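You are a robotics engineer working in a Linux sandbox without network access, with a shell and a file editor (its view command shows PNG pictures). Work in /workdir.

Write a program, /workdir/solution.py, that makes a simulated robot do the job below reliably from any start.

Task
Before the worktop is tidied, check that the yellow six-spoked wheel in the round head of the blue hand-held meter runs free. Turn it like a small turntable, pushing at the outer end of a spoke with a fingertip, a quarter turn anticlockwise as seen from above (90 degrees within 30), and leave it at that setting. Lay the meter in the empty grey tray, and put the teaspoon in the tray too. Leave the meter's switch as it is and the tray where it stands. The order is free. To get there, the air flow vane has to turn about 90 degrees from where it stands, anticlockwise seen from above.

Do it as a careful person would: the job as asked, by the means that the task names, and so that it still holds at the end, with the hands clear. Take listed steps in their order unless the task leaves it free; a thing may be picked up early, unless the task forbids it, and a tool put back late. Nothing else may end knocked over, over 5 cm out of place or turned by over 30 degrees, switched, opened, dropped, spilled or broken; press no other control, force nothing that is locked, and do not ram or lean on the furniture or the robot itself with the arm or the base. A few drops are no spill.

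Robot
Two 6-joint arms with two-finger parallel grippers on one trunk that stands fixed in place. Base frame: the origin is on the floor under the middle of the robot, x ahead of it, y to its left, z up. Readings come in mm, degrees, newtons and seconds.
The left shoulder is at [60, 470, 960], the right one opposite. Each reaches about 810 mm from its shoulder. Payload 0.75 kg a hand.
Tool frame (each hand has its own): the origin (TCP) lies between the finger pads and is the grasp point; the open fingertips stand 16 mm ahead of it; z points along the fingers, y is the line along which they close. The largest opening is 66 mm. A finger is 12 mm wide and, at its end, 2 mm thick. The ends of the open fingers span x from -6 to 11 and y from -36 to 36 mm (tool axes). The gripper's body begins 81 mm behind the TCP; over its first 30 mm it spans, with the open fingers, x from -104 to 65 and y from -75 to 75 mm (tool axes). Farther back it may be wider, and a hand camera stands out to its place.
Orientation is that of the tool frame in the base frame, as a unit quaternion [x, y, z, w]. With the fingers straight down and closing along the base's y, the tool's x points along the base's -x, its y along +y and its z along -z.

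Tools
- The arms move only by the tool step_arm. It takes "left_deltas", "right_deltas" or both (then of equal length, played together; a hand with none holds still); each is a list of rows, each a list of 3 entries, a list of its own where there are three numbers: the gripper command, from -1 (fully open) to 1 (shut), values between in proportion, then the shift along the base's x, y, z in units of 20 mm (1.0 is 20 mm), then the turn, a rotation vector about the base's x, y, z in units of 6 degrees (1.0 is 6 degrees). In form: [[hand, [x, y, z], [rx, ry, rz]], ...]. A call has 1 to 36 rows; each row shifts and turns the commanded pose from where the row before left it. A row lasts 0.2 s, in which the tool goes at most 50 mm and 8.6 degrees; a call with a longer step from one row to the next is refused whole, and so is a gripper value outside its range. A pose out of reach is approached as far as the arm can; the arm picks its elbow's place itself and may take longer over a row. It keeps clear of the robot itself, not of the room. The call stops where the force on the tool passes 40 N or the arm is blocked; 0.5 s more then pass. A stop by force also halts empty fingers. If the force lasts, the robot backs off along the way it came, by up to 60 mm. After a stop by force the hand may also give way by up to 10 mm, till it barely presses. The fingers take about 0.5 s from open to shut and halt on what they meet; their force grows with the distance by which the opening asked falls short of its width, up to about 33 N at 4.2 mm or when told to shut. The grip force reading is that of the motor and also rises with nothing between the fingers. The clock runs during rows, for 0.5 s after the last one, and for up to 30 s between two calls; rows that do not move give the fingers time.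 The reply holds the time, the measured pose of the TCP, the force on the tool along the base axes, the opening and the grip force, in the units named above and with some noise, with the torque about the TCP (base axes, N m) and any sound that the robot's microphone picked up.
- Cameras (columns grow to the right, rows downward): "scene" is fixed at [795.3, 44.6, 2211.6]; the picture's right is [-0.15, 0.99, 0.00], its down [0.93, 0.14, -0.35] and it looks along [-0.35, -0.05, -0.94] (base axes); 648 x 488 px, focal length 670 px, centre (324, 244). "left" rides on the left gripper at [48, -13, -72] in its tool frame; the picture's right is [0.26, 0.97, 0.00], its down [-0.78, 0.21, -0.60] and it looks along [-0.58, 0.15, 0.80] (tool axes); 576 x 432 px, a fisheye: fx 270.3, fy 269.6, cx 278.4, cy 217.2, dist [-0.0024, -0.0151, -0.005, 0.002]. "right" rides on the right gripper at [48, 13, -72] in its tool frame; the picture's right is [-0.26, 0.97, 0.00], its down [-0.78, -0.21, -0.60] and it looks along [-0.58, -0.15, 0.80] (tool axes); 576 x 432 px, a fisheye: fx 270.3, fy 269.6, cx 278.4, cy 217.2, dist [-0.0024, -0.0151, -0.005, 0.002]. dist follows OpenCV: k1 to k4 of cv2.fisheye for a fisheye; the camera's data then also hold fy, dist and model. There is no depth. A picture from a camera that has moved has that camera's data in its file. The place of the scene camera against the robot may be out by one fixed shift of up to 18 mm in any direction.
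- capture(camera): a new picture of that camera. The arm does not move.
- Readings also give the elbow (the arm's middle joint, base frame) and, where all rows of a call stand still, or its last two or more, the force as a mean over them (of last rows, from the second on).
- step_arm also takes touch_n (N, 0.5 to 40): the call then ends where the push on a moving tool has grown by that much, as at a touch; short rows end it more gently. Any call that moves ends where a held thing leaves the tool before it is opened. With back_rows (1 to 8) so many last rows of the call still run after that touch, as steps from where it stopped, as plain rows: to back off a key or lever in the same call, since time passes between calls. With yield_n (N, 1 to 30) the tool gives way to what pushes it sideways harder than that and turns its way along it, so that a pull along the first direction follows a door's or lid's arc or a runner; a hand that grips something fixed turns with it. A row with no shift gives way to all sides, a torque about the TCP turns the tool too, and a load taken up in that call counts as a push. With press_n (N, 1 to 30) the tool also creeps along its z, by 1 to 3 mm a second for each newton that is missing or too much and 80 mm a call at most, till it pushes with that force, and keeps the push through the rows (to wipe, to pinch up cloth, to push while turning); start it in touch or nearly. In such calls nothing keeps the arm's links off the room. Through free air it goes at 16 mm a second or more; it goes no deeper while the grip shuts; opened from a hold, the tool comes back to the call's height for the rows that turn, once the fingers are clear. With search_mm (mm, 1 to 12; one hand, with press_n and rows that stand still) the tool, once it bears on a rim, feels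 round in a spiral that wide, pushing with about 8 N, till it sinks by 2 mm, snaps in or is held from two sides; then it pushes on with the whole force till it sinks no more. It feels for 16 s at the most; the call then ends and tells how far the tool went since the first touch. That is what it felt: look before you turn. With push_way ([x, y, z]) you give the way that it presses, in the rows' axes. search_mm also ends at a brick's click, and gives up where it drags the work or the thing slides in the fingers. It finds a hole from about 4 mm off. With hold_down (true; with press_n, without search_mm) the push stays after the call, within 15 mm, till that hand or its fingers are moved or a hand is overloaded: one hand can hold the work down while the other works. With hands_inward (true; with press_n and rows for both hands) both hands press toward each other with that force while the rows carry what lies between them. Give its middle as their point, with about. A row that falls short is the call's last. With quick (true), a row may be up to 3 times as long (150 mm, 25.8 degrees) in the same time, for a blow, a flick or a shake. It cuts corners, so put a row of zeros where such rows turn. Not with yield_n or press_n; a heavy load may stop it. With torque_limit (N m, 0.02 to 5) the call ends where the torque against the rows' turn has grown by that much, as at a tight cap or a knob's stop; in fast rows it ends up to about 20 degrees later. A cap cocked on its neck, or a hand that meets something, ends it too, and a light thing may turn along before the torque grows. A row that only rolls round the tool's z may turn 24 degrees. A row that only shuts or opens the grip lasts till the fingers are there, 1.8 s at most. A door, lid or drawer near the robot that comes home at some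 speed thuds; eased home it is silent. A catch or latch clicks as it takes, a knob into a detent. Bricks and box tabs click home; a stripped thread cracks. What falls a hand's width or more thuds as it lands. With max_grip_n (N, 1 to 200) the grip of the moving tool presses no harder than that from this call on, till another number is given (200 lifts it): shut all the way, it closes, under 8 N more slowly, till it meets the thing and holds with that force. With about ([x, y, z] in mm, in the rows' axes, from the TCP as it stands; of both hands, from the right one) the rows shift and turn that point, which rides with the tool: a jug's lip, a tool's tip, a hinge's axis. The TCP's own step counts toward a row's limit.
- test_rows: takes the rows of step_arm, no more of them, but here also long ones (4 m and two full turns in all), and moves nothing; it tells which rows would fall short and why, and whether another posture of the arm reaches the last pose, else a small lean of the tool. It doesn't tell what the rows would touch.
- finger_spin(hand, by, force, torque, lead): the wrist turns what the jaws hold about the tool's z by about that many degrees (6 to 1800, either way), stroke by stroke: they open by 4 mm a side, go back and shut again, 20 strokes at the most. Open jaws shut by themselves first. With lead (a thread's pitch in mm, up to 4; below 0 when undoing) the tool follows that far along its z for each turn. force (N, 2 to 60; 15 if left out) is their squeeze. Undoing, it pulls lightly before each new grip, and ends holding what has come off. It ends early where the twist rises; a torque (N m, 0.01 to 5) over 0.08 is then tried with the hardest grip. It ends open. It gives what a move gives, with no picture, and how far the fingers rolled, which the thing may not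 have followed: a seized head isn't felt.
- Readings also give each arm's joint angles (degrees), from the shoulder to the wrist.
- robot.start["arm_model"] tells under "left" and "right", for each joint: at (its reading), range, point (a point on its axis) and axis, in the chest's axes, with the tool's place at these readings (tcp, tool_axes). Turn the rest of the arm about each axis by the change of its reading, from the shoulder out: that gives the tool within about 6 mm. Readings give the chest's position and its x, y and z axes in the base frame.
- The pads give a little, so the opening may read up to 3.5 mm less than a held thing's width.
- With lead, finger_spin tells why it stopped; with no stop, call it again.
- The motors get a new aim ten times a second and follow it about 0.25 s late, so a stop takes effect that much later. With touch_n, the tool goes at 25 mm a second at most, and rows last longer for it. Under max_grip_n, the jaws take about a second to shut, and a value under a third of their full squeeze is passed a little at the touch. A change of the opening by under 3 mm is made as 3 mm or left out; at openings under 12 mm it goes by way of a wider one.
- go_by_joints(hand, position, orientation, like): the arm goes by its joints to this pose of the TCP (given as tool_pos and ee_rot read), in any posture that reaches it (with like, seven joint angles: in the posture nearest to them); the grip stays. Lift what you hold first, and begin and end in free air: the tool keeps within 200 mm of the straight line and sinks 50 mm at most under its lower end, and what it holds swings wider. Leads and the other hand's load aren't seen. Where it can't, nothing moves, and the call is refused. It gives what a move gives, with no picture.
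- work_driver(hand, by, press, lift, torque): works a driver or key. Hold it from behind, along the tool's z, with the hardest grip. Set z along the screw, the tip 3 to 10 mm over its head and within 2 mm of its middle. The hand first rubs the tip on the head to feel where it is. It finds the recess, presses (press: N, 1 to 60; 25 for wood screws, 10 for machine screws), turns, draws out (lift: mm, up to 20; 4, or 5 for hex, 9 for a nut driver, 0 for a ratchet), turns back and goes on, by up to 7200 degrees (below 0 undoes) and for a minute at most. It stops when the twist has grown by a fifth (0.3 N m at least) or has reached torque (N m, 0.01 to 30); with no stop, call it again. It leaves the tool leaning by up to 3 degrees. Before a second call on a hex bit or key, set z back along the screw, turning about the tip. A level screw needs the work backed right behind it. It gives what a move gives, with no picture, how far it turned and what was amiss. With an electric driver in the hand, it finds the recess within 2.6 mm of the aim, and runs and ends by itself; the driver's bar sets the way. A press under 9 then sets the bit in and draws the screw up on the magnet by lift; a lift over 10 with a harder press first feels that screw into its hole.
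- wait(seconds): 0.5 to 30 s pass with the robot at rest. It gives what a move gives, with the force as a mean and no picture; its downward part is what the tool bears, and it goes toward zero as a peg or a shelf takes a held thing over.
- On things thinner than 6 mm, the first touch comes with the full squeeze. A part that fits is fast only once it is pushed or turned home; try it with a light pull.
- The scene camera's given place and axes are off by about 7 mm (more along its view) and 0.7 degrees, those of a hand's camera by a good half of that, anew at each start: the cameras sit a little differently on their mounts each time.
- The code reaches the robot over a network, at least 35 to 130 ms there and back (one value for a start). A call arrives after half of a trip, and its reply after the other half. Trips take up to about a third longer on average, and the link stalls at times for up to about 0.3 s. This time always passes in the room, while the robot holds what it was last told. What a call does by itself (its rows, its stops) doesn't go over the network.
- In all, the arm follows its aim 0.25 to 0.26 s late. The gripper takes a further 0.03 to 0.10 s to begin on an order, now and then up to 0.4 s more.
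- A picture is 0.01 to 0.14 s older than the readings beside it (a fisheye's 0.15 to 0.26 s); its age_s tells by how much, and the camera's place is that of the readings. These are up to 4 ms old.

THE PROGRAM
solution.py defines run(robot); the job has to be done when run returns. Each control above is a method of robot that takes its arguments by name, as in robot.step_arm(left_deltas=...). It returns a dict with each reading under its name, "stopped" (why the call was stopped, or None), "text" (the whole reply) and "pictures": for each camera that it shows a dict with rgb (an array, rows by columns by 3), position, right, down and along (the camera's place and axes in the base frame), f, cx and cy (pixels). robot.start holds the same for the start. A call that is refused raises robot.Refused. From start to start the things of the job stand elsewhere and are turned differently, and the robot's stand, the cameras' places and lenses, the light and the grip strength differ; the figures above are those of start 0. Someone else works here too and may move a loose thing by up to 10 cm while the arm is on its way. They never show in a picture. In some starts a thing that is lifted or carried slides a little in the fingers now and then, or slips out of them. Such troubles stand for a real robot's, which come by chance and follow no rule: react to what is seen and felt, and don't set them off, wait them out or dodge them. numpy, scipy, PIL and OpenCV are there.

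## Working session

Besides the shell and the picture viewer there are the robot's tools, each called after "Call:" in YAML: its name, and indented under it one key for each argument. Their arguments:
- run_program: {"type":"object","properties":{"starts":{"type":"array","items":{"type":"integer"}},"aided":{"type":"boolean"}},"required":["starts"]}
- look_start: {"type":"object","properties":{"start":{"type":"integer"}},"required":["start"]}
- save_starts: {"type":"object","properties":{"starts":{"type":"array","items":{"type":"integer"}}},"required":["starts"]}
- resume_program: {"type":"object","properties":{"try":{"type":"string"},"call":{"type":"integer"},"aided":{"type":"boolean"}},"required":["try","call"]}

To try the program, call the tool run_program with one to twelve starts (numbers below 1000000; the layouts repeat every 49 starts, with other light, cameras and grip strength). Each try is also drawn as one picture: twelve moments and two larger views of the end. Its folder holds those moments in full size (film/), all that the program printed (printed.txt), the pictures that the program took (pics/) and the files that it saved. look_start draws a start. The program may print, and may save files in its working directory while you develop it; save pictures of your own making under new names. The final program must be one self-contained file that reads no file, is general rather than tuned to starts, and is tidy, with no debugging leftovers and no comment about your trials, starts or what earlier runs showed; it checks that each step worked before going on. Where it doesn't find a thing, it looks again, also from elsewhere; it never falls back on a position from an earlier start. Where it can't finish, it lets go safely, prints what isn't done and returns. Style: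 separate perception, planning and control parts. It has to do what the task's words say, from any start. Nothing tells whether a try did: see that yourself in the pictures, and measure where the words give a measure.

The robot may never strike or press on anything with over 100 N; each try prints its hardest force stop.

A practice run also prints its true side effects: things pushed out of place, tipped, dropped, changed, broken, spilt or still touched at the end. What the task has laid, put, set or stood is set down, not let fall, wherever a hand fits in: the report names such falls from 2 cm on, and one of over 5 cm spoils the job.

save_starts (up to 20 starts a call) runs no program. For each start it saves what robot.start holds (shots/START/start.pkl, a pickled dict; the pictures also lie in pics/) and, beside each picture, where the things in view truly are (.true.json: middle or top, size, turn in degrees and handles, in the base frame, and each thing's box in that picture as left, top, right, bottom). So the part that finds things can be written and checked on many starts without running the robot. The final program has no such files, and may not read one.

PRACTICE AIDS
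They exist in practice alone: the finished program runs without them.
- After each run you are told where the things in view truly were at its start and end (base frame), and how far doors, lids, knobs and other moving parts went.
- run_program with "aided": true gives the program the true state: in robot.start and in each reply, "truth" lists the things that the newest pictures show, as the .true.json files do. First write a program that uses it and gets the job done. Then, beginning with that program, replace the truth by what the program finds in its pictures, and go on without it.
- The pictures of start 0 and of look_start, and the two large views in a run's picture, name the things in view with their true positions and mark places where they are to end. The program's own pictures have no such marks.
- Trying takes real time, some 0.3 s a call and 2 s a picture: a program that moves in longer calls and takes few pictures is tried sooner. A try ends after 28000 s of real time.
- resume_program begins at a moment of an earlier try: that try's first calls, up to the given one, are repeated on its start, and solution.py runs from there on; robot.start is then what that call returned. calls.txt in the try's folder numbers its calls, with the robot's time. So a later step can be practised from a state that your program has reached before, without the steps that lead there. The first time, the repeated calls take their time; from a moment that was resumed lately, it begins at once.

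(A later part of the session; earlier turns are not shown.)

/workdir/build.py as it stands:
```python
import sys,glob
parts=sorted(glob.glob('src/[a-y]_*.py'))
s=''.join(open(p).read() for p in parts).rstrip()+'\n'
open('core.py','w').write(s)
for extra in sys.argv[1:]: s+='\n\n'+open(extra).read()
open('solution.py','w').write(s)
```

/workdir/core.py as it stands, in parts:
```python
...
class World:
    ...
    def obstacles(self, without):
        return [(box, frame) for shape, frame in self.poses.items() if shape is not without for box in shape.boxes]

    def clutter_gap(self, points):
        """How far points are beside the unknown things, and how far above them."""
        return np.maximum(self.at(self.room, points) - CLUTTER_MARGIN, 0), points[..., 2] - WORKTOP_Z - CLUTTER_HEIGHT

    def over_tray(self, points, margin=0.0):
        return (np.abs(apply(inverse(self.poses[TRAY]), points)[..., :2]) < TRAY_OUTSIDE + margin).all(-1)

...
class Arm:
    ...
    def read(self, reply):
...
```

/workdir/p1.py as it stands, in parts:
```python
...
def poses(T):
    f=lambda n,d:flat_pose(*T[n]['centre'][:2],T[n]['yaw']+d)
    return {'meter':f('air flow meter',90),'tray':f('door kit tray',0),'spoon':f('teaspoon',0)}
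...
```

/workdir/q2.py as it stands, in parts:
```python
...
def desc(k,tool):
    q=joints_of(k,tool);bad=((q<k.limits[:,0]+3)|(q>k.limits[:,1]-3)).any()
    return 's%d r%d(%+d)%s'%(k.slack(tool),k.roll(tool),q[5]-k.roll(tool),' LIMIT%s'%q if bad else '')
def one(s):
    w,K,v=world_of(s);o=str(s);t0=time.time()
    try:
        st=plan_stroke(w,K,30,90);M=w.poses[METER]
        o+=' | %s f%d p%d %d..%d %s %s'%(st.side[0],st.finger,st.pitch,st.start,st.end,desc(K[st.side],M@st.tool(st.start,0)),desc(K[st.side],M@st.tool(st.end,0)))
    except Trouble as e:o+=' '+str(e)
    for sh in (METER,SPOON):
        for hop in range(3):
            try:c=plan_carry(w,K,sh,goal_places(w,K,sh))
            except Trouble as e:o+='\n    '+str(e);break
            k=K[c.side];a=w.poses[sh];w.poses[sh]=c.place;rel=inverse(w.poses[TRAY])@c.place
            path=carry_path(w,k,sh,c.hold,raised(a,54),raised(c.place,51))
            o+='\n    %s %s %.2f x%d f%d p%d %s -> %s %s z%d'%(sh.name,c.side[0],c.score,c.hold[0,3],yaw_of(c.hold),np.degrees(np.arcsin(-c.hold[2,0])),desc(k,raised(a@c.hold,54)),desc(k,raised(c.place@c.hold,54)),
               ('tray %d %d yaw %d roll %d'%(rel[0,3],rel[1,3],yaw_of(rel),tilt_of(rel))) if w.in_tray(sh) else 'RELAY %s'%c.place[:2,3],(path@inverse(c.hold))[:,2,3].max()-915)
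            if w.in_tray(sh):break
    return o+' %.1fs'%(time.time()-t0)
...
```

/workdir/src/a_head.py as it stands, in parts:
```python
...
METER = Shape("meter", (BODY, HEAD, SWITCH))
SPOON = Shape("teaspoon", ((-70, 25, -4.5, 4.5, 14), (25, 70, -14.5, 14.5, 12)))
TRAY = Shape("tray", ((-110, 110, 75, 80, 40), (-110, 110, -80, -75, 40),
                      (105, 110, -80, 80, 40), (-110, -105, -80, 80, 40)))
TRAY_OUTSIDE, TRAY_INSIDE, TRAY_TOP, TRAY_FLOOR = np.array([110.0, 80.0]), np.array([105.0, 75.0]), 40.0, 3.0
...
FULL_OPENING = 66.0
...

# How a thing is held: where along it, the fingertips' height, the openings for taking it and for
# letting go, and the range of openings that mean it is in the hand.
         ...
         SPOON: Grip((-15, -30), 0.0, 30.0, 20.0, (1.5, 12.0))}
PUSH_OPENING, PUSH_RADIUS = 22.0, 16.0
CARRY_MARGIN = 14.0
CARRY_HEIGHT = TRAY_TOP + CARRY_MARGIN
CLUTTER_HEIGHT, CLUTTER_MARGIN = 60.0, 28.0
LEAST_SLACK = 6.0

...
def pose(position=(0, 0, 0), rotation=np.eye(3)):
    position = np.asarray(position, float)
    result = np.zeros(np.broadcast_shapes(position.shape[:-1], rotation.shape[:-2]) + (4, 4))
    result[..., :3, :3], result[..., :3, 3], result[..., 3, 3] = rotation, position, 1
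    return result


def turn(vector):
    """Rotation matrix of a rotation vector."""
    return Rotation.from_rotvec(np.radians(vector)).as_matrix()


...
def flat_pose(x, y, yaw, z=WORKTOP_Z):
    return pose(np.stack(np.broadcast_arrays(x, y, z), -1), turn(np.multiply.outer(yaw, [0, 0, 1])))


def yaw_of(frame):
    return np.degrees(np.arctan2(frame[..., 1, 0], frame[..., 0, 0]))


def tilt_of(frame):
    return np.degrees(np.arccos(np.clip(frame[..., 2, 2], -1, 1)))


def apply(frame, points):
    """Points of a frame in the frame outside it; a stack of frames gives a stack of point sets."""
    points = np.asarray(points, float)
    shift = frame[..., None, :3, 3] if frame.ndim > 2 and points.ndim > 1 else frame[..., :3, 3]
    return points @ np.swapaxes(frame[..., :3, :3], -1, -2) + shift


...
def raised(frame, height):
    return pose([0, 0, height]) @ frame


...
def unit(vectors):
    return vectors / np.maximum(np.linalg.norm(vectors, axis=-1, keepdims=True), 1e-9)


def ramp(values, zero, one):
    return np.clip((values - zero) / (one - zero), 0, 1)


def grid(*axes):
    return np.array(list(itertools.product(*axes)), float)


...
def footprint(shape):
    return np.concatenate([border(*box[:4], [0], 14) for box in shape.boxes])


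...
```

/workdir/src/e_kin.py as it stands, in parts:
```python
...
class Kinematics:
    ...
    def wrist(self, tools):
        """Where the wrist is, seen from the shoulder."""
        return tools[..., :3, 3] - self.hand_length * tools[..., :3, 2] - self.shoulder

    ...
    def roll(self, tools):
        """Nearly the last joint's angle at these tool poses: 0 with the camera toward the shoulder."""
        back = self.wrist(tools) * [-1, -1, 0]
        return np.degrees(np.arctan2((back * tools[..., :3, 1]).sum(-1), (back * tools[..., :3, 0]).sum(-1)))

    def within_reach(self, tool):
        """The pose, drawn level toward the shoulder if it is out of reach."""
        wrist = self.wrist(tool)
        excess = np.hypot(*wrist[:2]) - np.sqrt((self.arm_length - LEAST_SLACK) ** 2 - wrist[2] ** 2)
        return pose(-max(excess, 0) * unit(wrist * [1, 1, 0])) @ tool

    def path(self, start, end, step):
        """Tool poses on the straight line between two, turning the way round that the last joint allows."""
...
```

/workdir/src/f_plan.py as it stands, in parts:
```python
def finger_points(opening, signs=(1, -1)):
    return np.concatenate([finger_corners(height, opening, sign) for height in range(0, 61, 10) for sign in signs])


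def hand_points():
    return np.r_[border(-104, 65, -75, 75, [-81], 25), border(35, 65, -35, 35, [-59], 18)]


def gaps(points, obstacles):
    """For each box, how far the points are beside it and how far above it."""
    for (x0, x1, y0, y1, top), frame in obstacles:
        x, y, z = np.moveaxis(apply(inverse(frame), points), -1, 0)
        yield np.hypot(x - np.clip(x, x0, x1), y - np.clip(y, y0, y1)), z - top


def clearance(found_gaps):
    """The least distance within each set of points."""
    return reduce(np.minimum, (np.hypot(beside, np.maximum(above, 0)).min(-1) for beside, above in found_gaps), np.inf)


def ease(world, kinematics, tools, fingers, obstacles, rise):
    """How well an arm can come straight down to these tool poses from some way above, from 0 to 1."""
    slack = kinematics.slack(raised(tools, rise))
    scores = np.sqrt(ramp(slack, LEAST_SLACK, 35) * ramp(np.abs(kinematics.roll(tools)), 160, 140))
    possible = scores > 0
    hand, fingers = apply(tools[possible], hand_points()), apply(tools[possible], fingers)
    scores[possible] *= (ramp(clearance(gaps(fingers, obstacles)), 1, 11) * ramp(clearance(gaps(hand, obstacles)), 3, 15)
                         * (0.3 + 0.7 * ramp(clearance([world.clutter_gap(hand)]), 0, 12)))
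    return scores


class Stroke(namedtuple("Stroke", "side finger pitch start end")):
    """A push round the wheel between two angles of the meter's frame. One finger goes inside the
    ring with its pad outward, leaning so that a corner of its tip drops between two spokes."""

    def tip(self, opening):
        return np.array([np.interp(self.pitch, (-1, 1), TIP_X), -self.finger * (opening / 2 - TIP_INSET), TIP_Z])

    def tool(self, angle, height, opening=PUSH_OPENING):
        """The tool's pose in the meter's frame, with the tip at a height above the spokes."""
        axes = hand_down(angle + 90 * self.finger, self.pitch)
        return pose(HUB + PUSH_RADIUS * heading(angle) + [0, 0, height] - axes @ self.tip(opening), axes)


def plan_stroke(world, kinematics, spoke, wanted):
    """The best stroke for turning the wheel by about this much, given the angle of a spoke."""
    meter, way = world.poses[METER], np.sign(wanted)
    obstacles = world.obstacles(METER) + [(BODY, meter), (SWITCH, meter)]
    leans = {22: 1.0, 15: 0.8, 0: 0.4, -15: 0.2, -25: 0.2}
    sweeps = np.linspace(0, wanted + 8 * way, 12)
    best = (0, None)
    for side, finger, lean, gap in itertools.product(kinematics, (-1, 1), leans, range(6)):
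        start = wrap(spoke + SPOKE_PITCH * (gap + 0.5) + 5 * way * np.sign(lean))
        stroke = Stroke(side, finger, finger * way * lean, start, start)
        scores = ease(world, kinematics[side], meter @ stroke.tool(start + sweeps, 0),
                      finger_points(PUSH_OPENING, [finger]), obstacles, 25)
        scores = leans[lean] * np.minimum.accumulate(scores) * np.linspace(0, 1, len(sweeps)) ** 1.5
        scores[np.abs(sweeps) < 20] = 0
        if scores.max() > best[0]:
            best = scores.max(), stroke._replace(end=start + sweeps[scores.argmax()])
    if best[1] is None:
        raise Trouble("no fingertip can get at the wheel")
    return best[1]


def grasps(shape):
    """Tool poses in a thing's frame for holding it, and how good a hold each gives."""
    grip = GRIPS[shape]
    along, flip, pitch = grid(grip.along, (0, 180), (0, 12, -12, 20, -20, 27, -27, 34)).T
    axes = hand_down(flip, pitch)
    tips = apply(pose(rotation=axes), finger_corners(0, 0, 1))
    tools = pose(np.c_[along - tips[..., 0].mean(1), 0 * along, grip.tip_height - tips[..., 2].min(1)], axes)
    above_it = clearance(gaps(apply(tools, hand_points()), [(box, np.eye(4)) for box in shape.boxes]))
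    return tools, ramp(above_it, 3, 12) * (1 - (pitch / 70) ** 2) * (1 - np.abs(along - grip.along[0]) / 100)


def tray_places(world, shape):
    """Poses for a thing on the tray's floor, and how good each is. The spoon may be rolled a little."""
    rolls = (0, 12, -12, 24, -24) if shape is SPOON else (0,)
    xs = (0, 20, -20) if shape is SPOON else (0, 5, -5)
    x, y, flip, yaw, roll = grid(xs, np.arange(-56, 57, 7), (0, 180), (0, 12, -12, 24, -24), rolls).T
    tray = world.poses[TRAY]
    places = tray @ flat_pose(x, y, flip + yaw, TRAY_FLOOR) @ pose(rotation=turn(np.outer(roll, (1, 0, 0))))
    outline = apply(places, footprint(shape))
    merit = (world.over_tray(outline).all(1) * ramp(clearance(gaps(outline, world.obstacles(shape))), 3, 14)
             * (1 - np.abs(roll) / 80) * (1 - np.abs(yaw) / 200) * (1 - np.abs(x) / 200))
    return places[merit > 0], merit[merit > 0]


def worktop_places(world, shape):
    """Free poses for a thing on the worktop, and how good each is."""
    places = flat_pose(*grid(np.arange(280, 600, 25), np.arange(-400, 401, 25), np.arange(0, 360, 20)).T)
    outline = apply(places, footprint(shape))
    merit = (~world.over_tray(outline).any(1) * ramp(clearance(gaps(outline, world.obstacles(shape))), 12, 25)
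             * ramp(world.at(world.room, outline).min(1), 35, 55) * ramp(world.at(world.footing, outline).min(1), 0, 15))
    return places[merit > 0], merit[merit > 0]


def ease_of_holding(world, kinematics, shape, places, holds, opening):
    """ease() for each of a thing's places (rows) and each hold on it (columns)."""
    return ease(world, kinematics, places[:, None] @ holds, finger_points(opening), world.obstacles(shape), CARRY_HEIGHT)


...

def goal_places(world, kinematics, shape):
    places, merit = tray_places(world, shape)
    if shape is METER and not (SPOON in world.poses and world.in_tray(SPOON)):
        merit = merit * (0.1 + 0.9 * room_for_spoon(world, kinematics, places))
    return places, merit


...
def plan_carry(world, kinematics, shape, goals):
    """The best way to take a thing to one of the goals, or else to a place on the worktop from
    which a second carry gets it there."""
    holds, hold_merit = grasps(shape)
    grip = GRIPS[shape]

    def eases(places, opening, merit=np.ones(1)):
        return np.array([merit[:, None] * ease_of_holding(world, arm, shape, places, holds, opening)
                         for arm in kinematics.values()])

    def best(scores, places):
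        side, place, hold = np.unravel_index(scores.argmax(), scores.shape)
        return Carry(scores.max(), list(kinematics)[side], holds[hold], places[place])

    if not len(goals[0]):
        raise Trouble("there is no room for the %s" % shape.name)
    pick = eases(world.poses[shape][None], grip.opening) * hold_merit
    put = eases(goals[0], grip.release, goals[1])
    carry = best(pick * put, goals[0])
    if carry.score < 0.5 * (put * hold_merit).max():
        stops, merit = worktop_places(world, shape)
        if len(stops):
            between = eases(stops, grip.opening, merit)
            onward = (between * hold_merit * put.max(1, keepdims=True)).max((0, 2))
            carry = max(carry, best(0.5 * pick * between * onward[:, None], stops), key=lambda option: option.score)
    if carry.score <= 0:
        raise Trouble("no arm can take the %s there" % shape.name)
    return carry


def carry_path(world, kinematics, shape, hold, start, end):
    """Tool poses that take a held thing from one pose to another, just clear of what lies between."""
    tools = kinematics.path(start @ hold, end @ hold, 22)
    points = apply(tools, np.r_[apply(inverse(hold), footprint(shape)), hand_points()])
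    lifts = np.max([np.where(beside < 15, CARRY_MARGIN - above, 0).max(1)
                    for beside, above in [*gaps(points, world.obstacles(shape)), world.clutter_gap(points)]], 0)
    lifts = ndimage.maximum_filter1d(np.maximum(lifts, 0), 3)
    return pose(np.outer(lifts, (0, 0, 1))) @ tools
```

```bash
cd /workdir && python - <<'E'
p='src/e_kin.py';s=open(p).read()
s=s.replace('''    def within_reach(self, tool):''','''    def leaned(self, tools, limit):
        """The poses, leaned sideways about the TCP as far as it takes to reach them, up to a limit."""
        axes = unit(np.cross(tools[..., :3, 1], (0, 0, 1)))
        gain = np.radians(self.hand_length) * (unit(self.wrist(tools)) * np.cross(axes, tools[..., :3, 2])).sum(-1)
        angles = np.clip(np.maximum(GOOD_SLACK - self.slack(tools), 0) * gain / (gain ** 2 + 0.5), -limit, limit)
        rotations = turn((axes * angles[..., None]).reshape(-1, 3)).reshape(axes.shape + (3,))
        return pose(tools[..., :3, 3], rotations @ tools[..., :3, :3])

    def within_reach(self, tool):''')
open(p,'w').write(s)
p='src/a_head.py';s=open(p).read()
old=s[s.index('# How a thing is held'):s.index('PUSH_OPENING, PUSH')]
new='''# How a thing is held: where along it and with the fingertips how high, the opening and the greatest
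# sideways lean for taking it and for letting go, and the openings that mean it is in the hand.
Grip = namedtuple("Grip", "along tip_height take release held")
Handling = namedtuple("Handling", "opening lean")
GRIPS = {METER: Grip((-8, -22, 6), 7.0, Handling(FULL_OPENING, 7.0), Handling(63.0, 14.0), (48.0, 60.0)),
         SPOON: Grip((-15, -30), 0.0, Handling(30.0, 10.0), Handling(20.0, 26.0), (1.5, 12.0))}
'''
s=s.replace(old,new).replace('LEAST_SLACK = 6.0','LEAST_SLACK, GOOD_SLACK = 6.0, 22.0\nHOVER_LEAN = 8.0')
open(p,'w').write(s)
p='src/f_plan.py';s=open(p).read()
old=s[s.index('def ease(world'):s.index('class Stroke')]
new='''def ease(world, kinematics, tools, hovers, fingers, obstacles):
    """How well an arm can come down to these tool poses from the ones above them, from 0 to 1."""
    slack = np.minimum(kinematics.slack(tools), kinematics.slack(hovers))
    scores = np.sqrt(ramp(slack, LEAST_SLACK, GOOD_SLACK) * ramp(np.abs(kinematics.roll(tools)), 160, 145))
    possible = scores > 0
    hand, fingers = apply(tools[possible], hand_points()), apply(tools[possible], fingers)
    scores[possible] *= (ramp(clearance(gaps(fingers, obstacles)), 0, 9) * ramp(clearance(gaps(hand, obstacles)), 2, 13)
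                         * (0.3 + 0.7 * ramp(clearance([world.clutter_gap(hand)]), 0, 12)))
    return scores


'''
s=s.replace(old,new)
s=s.replace('''        scores = ease(world, kinematics[side], meter @ stroke.tool(start + sweeps, 0),
                      finger_points(PUSH_OPENING, [finger]), obstacles, 25)
''','''        tools = meter @ stroke.tool(start + sweeps, 0)
        scores = ease(world, kinematics[side], tools, raised(tools, 40), finger_points(PUSH_OPENING, [finger]), obstacles)
''')
s=s.replace("(1 - (pitch / 70) ** 2) * (1 - np.abs(along - grip.along[0]) / 100)","(1 - (pitch / 90) ** 2) * (1 - np.abs(along - grip.along[0]) / 150)")
old=s[s.index('def tray_places'):s.index('def worktop_places')]
new='''def tray_places(world, shape):
    """Poses for a thing on the tray's floor, and how good each is."""
    xs = (0, 20, -20) if shape is SPOON else (0, 4, -4)
    x, y, flip, yaw = grid(xs, np.arange(-54, 55, 6), (0, 180), (0, 8, -8, 16, -16, 24, -24)).T
    places = world.poses[TRAY] @ flat_pose(x, y, flip + yaw, TRAY_FLOOR)
    outline = apply(places, footprint(shape))
    merit = (world.over_tray(outline).all(1) * ramp(clearance(gaps(outline, world.obstacles(shape))), 4, 14)
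             * (1 - np.abs(yaw) / 200) * (1 - np.abs(x) / 200))
    return places[merit > 0], merit[merit > 0]


'''
s=s.replace(old,new)
old=s[s.index('def ease_of_holding'):s.index('def goal_places')]
new='''def ease_of_holding(world, kinematics, shape, tools, handling):
    """ease() for taking or letting go of a thing with the tool at these poses; leaning counts against it."""
    leaned = kinematics.leaned(tools, handling.lean)
    hovers = kinematics.leaned(raised(tools, CARRY_HEIGHT), handling.lean + HOVER_LEAN)
    return (ease(world, kinematics, leaned, hovers, finger_points(handling.opening), world.obstacles(shape))
            * (1 - 0.4 * np.abs(leaned[..., 2, 1]) / np.sin(np.radians(handling.lean))))


def room_for_spoon(world, kinematics, meter_places):
    """How well the spoon can go into the tray beside the meter at each of these places."""
    tray_only = copy.copy(world)
    tray_only.poses = {TRAY: world.poses[TRAY]}
    (places, merit), (holds, hold_merit) = tray_places(tray_only, SPOON), grasps(SPOON)
    release, rooms = GRIPS[SPOON].release, []
    for arm in kinematics.values():
        scores = merit[:, None] * hold_merit * ease_of_holding(tray_only, arm, SPOON, places[:, None] @ holds, release)
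        best, usable = scores.max(1), scores.any(1)
        tools = arm.leaned(places @ holds[scores.argmax(1)], release.lean)
        points = np.concatenate([apply(places, footprint(SPOON)), apply(tools, finger_points(release.opening))], 1)
        if SPOON in world.poses and arm.slack(world.poses[SPOON] @ holds).max() < GOOD_SLACK:
            best *= 0.4
        rooms.append([(best[usable] * ramp(clearance(gaps(points[usable], [(box, place) for box in METER.boxes])), 3, 13))
                      .max(initial=0) for place in meter_places])
    return np.max(rooms, 0)


'''
s=s.replace(old,new)
s=s.replace("merit = merit * (0.1 + 0.9 * room_for_spoon(world, kinematics, places))","merit = merit * (0.01 + room_for_spoon(world, kinematics, places))")
s=s.replace('''    def eases(places, opening, merit=np.ones(1)):
        return np.array([merit[:, None] * ease_of_holding(world, arm, shape, places, holds, opening)''','''    def eases(places, handling, merit=np.ones(1)):
        return np.array([merit[:, None] * ease_of_holding(world, arm, shape, places[:, None] @ holds, handling)''')
s=s.replace("grip.opening","grip.take")
s=s.replace("tools = kinematics.path(start @ hold, end @ hold, 22)","tools = kinematics.leaned(kinematics.path(start @ hold, end @ hold, 22), GRIPS[shape].release.lean + HOVER_LEAN)")
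open(p,'w').write(s)
E
python build.py && python - <<'E'
s=open('/workdir/q2.py').read()
s=s.replace("return 's%d r%d(%+d)%s'%(k.slack(tool),k.roll(tool),q[5]-k.roll(tool),","return 's%d r%d l%d%s'%(k.slack(tool),k.roll(tool),np.degrees(np.arcsin(tool[2,1])),")
s=s.replace("desc(k,raised(a@c.hold,54)),desc(k,raised(c.place@c.hold,54))","desc(k,k.leaned(a@c.hold,GRIPS[sh].take.lean)),desc(k,k.leaned(c.place@c.hold,GRIPS[sh].release.lean))")
s=s.replace(" roll %d'%(rel[0,3],rel[1,3],yaw_of(rel),tilt_of(rel))","'%(rel[0,3],rel[1,3],yaw_of(rel))").replace("'\\n    %s %s","' || %s %s").replace("sh.name,c.side","sh.name[0],c.side")
s=s.replace("o+=' | %s f%d p%d %d..%d %s %s'%(st.side[0],st.finger,st.pitch,st.start,st.end,desc(K[st.side],M@st.tool(st.start,0)),desc(K[st.side],M@st.tool(st.end,0)))","o+=' | %s p%d %d..%d'%(st.side[0],st.pitch*st.finger,st.start,st.end)")
open('/workdir/q2.py','w').write(s)
E
time python q2.py
```

```text
0 | l p22 -55..43 || m l 0.17 x-17 f0 p-19 s88 r19 l0 -> s21 r-105 l0 RELAY [480.  50.] z53 || m r 0.39 x-25 f180 p26 s20 r-39 l4 -> s104 r-55 l0 tray 0 -18 yaw 180 z56 || t r 0.96 x-19 f0 p0 s104 r-90 l0 -> s48 r-36 l0 tray 0 42 yaw 0 z54 9.7s
1 | l p15 5..103 || m l 0.75 x-12 f0 p0 s105 r110 l0 -> s53 r35 l0 tray 0 24 yaw 180 z54 || t r 0.91 x-24 f0 p-19 s138 r-105 l0 -> s21 r101 l-1 tray 0 -36 yaw 0 z80 5.1s
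2 | l p22 -55..43 || m l 0.78 x-15 f0 p-12 s133 r44 l0 -> s54 r131 l0 tray 0 17 yaw 180 z54 || t r 0.83 x-14 f180 p12 s282 r0 l0 -> s26 r33 l0 tray 0 -42 yaw 0 z54 4.7s
3 | l p-25 -65..24 || m l 0.79 x-9 f180 p19 s115 r-63 l0 -> s25 r-67 l0 tray 0 18 yaw 180 z54 || t r 0.95 x-19 f0 p0 s141 r2 l0 -> s40 r10 l0 tray 0 -42 yaw 180 z54 4.6s
4 | l p22 -55..43 || m l 0.80 x-12 f0 p0 s84 r27 l0 -> s46 r50 l0 tray 0 18 yaw 180 z74 || t r 0.87 x-22 f0 p-12 s54 r-79 l0 -> s31 r119 l0 tray 0 -42 yaw 0 z77 4.9s
5 | l p15 5..103 || m l 0.77 x-17 f0 p-19 s64 r-24 l0 -> s27 r143 l0 tray 0 -18 yaw 180 z79 || t r 0.96 x-11 f180 p0 s122 r-14 l0 -> s78 r38 l0 tray 0 42 yaw 0 z69 4.5s
6 | l p15 5..103 || m l 0.21 x11 f0 p34 s231 r-19 l0 -> s28 r-17 l0 tray -4 17 yaw 0 z74 || t r 0.96 x-19 f0 p0 s218 r-91 l0 -> s61 r-115 l0 tray 0 -42 yaw 0 z69 4.5s
7 | l p22 5..103 || m l 0.19 x-12 f0 p0 s121 r-139 l0 -> s40 r-111 l0 RELAY [430.  75.] z53 || m r 0.38 x-32 f0 p-26 s21 r133 l0 -> s86 r-117 l0 tray 0 18 yaw 180 z64 || t r 0.96 x-19 f0 p0 s207 r93 l0 -> s41 r43 l0 tray 0 -42 yaw 0 z54 9.9s
8 | l p22 -55..43 || m l 0.30 x-32 f0 p-26 s73 r54 l0 -> s14 r138 l-14 tray 0 -17 yaw 180 z62 || t r 0.96 x-19 f0 p0 s128 r-40 l0 -> s41 r-128 l0 tray 0 42 yaw 0 z54 4.7s
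9 | l p22 5..103 || m l 0.71 x-9 f180 p19 s194 r20 l0 -> s21 r-73 l1 tray 0 18 yaw 180 z54 || t r 0.87 x-14 f180 p12 s114 r42 l0 -> s39 r15 l0 tray 0 -42 yaw 0 z54 4.3s
10 | l p15 -55..43 || m l 0.80 x-9 f180 p19 s90 r-103 l0 -> s56 r22 l0 tray 0 17 yaw 0 z54 || t r 0.95 x-11 f180 p0 s127 r12 l0 -> s30 r-84 l0 tray 0 -42 yaw 0 z54 4.5s
11 | l p22 -55..43 || m l 0.61 x-2 f0 p34 s150 r37 l0 -> s21 r66 l0 tray 0 18 yaw 180 z54 || t r 0.95 x-19 f0 p0 s155 r-13 l0 -> s35 r135 l0 tray 0 -42 yaw 0 z54 4.5s
12 | l p22 -55..43 || m l 0.15 x16 f180 p-26 s157 r136 l0 -> s11 r117 l-13 tray 0 -18 yaw 172 z64 || t r 0.77 x-7 f180 p-12 s137 r23 l0 -> s21 r-132 l0 tray 20 42 yaw 0 z69 5.6s
13 | l p22 -55..43 || m l 0.39 x-2 f0 p34 s149 r-69 l0 -> s20 r-55 l4 tray 0 18 yaw 0 z56 || t r 0.96 x-11 f180 p0 s229 r36 l0 -> s67 r34 l0 tray 0 -42 yaw 0 z74 4.9s
14 | l p15 5..103 || m l 0.79 x-15 f0 p-12 s89 r-2 l0 -> s23 r-112 l0 tray 0 24 yaw 0 z75 || t r 1.00 x-19 f0 p0 s68 r24 l0 -> s63 r135 l0 tray 0 -35 yaw 0 z74 4.9s
15 | l p15 -55..43 || m l 0.79 x-17 f0 p-19 s211 r102 l0 -> s27 r-112 l0 tray 0 18 yaw 0 z76 || t r 0.96 x-19 f0 p0 s110 r-78 l0 -> s97 r128 l0 tray 0 -42 yaw 0 z74 5.0s
16 | l p22 -55..43 || m l 0.87 x-12 f0 p0 s145 r55 l0 -> s44 r-99 l0 tray 0 -24 yaw 180 z74 || t r 0.99 x-11 f180 p0 s158 r-90 l0 -> s39 r-31 l0 tray 0 36 yaw 180 z54 5.8s
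17 | l p15 -55..43 || m l 0.87 x-4 f180 p0 s154 r118 l0 -> s53 r52 l0 tray 0 24 yaw 0 z74 || t r 1.00 x-19 f0 p0 s203 r20 l0 -> s48 r118 l0 tray 0 -36 yaw 0 z74 5.2s
18 | l p22 5..103 || m l 0.82 x0 f180 p-12 s125 r4 l0 -> s25 r-119 l0 tray 0 -17 yaw 0 z74 || t r 0.96 x-11 f180 p0 s205 r3 l0 -> s45 r-48 l0 tray 0 42 yaw 180 z54 4.8s
19 | l p15 -55..43 || m l 0.75 x2 f180 p-26 s116 r-132 l0 -> s22 r-111 l0 tray 0 -18 yaw 0 z54 || t r 0.96 x-11 f180 p0 s193 r-27 l0 -> s77 r132 l0 tray 0 42 yaw 0 z54 4.9s
20 | l p22 -55..43 || m l 0.83 x-4 f180 p0 s223 r140 l0 -> s42 r79 l0 tray 0 24 yaw 0 z54 || t r 0.98 x-14 f180 p12 s269 r11 l0 -> s45 r-28 l0 tray 0 -36 yaw 0 z54 4.8s
21 | l p15 5..103 || m l 0.76 x-6 f0 p19 s30 r-135 l0 -> s32 r33 l0 tray 0 17 yaw 180 z75 || t r 0.96 x-19 f0 p0 s159 r-23 l0 -> s96 r96 l0 tray 0 -42 yaw 0 z74 4.5s
22 | l p22 -55..43 || m l 0.36 x-12 f0 p0 s98 r-23 l0 -> s22 r-110 l0 RELAY [430.  50.] z74 || m r 0.74 x-18 f0 p-26 s33 r135 l0 -> s33 r63 l0 tray 0 17 yaw 180 z54 || t r 0.97 x-11 f180 p0 s158 r58 l0 -> s21 r74 l0 tray 0 -42 yaw 0 z54 6.8s
23 | l p15 -55..43 || m l 0.34 x0 f180 p-12 s149 r-107 l0 -> s26 r122 l0 RELAY [455.  50.] z77 || m r 0.70 x-32 f0 p-26 s38 r-143 l0 -> s161 r115 l0 tray 0 18 yaw 0 z81 || t r 0.96 x-19 f0 p0 s104 r-44 l0 -> s143 r134 l0 tray 0 -41 yaw 0 z74 7.2s
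24 | l p0 -60..38 || m l 0.85 x-7 f180 p12 s136 r-41 l0 -> s34 r56 l0 tray 0 24 yaw 0 z54 || t r 1.00 x-19 f0 p0 s166 r36 l0 -> s71 r122 l0 tray 0 -36 yaw 0 z74 4.4s
25 | l p22 5..103 || m l 0.21 x-9 f180 p19 s174 r6 l0 -> s20 r-91 l13 tray 0 23 yaw 0 z61 || t r 0.34 x-7 f180 p-12 s34 r-134 l0 -> s36 r-83 l0 RELAY [430. -75.] z53 || t l 0.71 x-33 f180 p26 s45 r21 l0 -> s37 r-93 l0 tray -20 -36 yaw 0 z54 5.3s
26 | l p15 -55..43 || m l 0.73 x-18 f0 p-26 s221 r115 l0 -> s39 r125 l0 tray 0 18 yaw 180 z74 || t r 0.87 x-22 f0 p-12 s86 r-24 l0 -> s35 r-139 l0 tray 0 -42 yaw 0 z69 4.2s
27 | l p15 -55..43 || m l 0.44 x9 f0 p26 s203 r25 l0 -> s21 r-38 l2 tray 0 -17 yaw 0 z74 || t r 0.93 x-11 f180 p0 s149 r11 l0 -> s26 r49 l0 tray 0 42 yaw 0 z69 4.3s
28 | l p22 5..103 || m l 0.82 x-7 f180 p12 s247 r-11 l0 -> s51 r-46 l0 tray 0 24 yaw 0 z74 || t r 0.98 x-14 f180 p12 s75 r-122 l0 -> s44 r28 l0 tray 0 -36 yaw 180 z74 4.4s
29 | l p22 -55..43 || m l 0.23 x-17 f0 p-19 s36 r-74 l0 -> s21 r-105 l0 RELAY [480.  50.] z53 || m r 0.59 x-32 f0 p-26 s21 r139 l-1 -> s97 r125 l0 tray 0 -18 yaw 180 z55 || t r 0.96 x-19 f0 p0 s162 r88 l0 -> s61 r141 l0 tray 0 42 yaw 180 z54 7.1s
30 | l p15 5..103 || m l 0.38 x-12 f0 p0 s100 r99 l0 -> s70 r-107 l0 RELAY [380.  75.] z53 || m r 0.76 x-18 f0 p-26 s32 r129 l0 -> s115 r126 l0 tray 0 18 yaw 0 z54 || t r 0.96 x-19 f0 p0 s247 r-114 l0 -> s58 r-35 l0 tray 0 -42 yaw 180 z54 8.9s
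31 | l p22 5..103 || m l 0.70 x-31 f0 p-19 s103 r-105 l0 -> s21 r-134 l0 tray 0 18 yaw 0 z55 || t r 0.96 x-11 f180 p0 s218 r-65 l0 -> s92 r-66 l0 tray 0 -42 yaw 0 z54 4.2s
32 | l p22 -55..43 || m l 0.75 x-12 f0 p0 s213 r-2 l0 -> s73 r62 l0 tray 0 18 yaw 180 z54 || t r 0.77 x-22 f0 p-12 s194 r114 l0 -> s28 r132 l0 tray -20 -42 yaw 0 z54 4.1s
33 | l p22 -55..43 || m l 0.73 x-8 f0 p12 s114 r-37 l0 -> s50 r51 l0 tray 0 18 yaw 180 z54 || t r 0.77 x-22 f0 p-12 s152 r18 l0 -> s21 r121 l0 tray -20 -41 yaw 0 z54 4.1s
34 | l p0 -60..38 || m l 0.42 x-12 f0 p0 s101 r112 l0 -> s67 r-41 l0 RELAY [330.  50.] z53 || m r 0.84 x-7 f180 p12 s38 r19 l0 -> s93 r131 l0 tray 0 -24 yaw 0 z54 || t r 1.00 x-19 f0 p0 s200 r-21 l0 -> s154 r-45 l0 tray 0 36 yaw 0 z74 8.5s
35 | l p15 5..103 || m l 0.66 x-31 f0 p-19 s63 r-39 l0 -> s21 r145 l0 tray 0 -18 yaw 0 z82 || t r 0.96 x-19 f0 p0 s141 r-69 l0 -> s45 r-131 l0 tray 0 42 yaw 180 z74 4.1s
36 | l p22 -55..43 || m l 0.86 x-7 f180 p12 s254 r119 l0 -> s47 r43 l0 tray 0 -24 yaw 180 z54 || t r 1.00 x-19 f0 p0 s150 r97 l0 -> s77 r-70 l0 tray 0 36 yaw 0 z54 4.6s
37 | l p15 -55..43 || m l 0.72 x-9 f180 p19 s85 r-105 l0 -> s47 r-8 l0 tray 0 -18 yaw 180 z54 || t r 0.80 x-22 f0 p-12 s63 r43 l0 -> s21 r-99 l1 tray 0 42 yaw 0 z55 4.1s
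real	1m57.744s
user	3m24.931s
sys	0m7.393s
```

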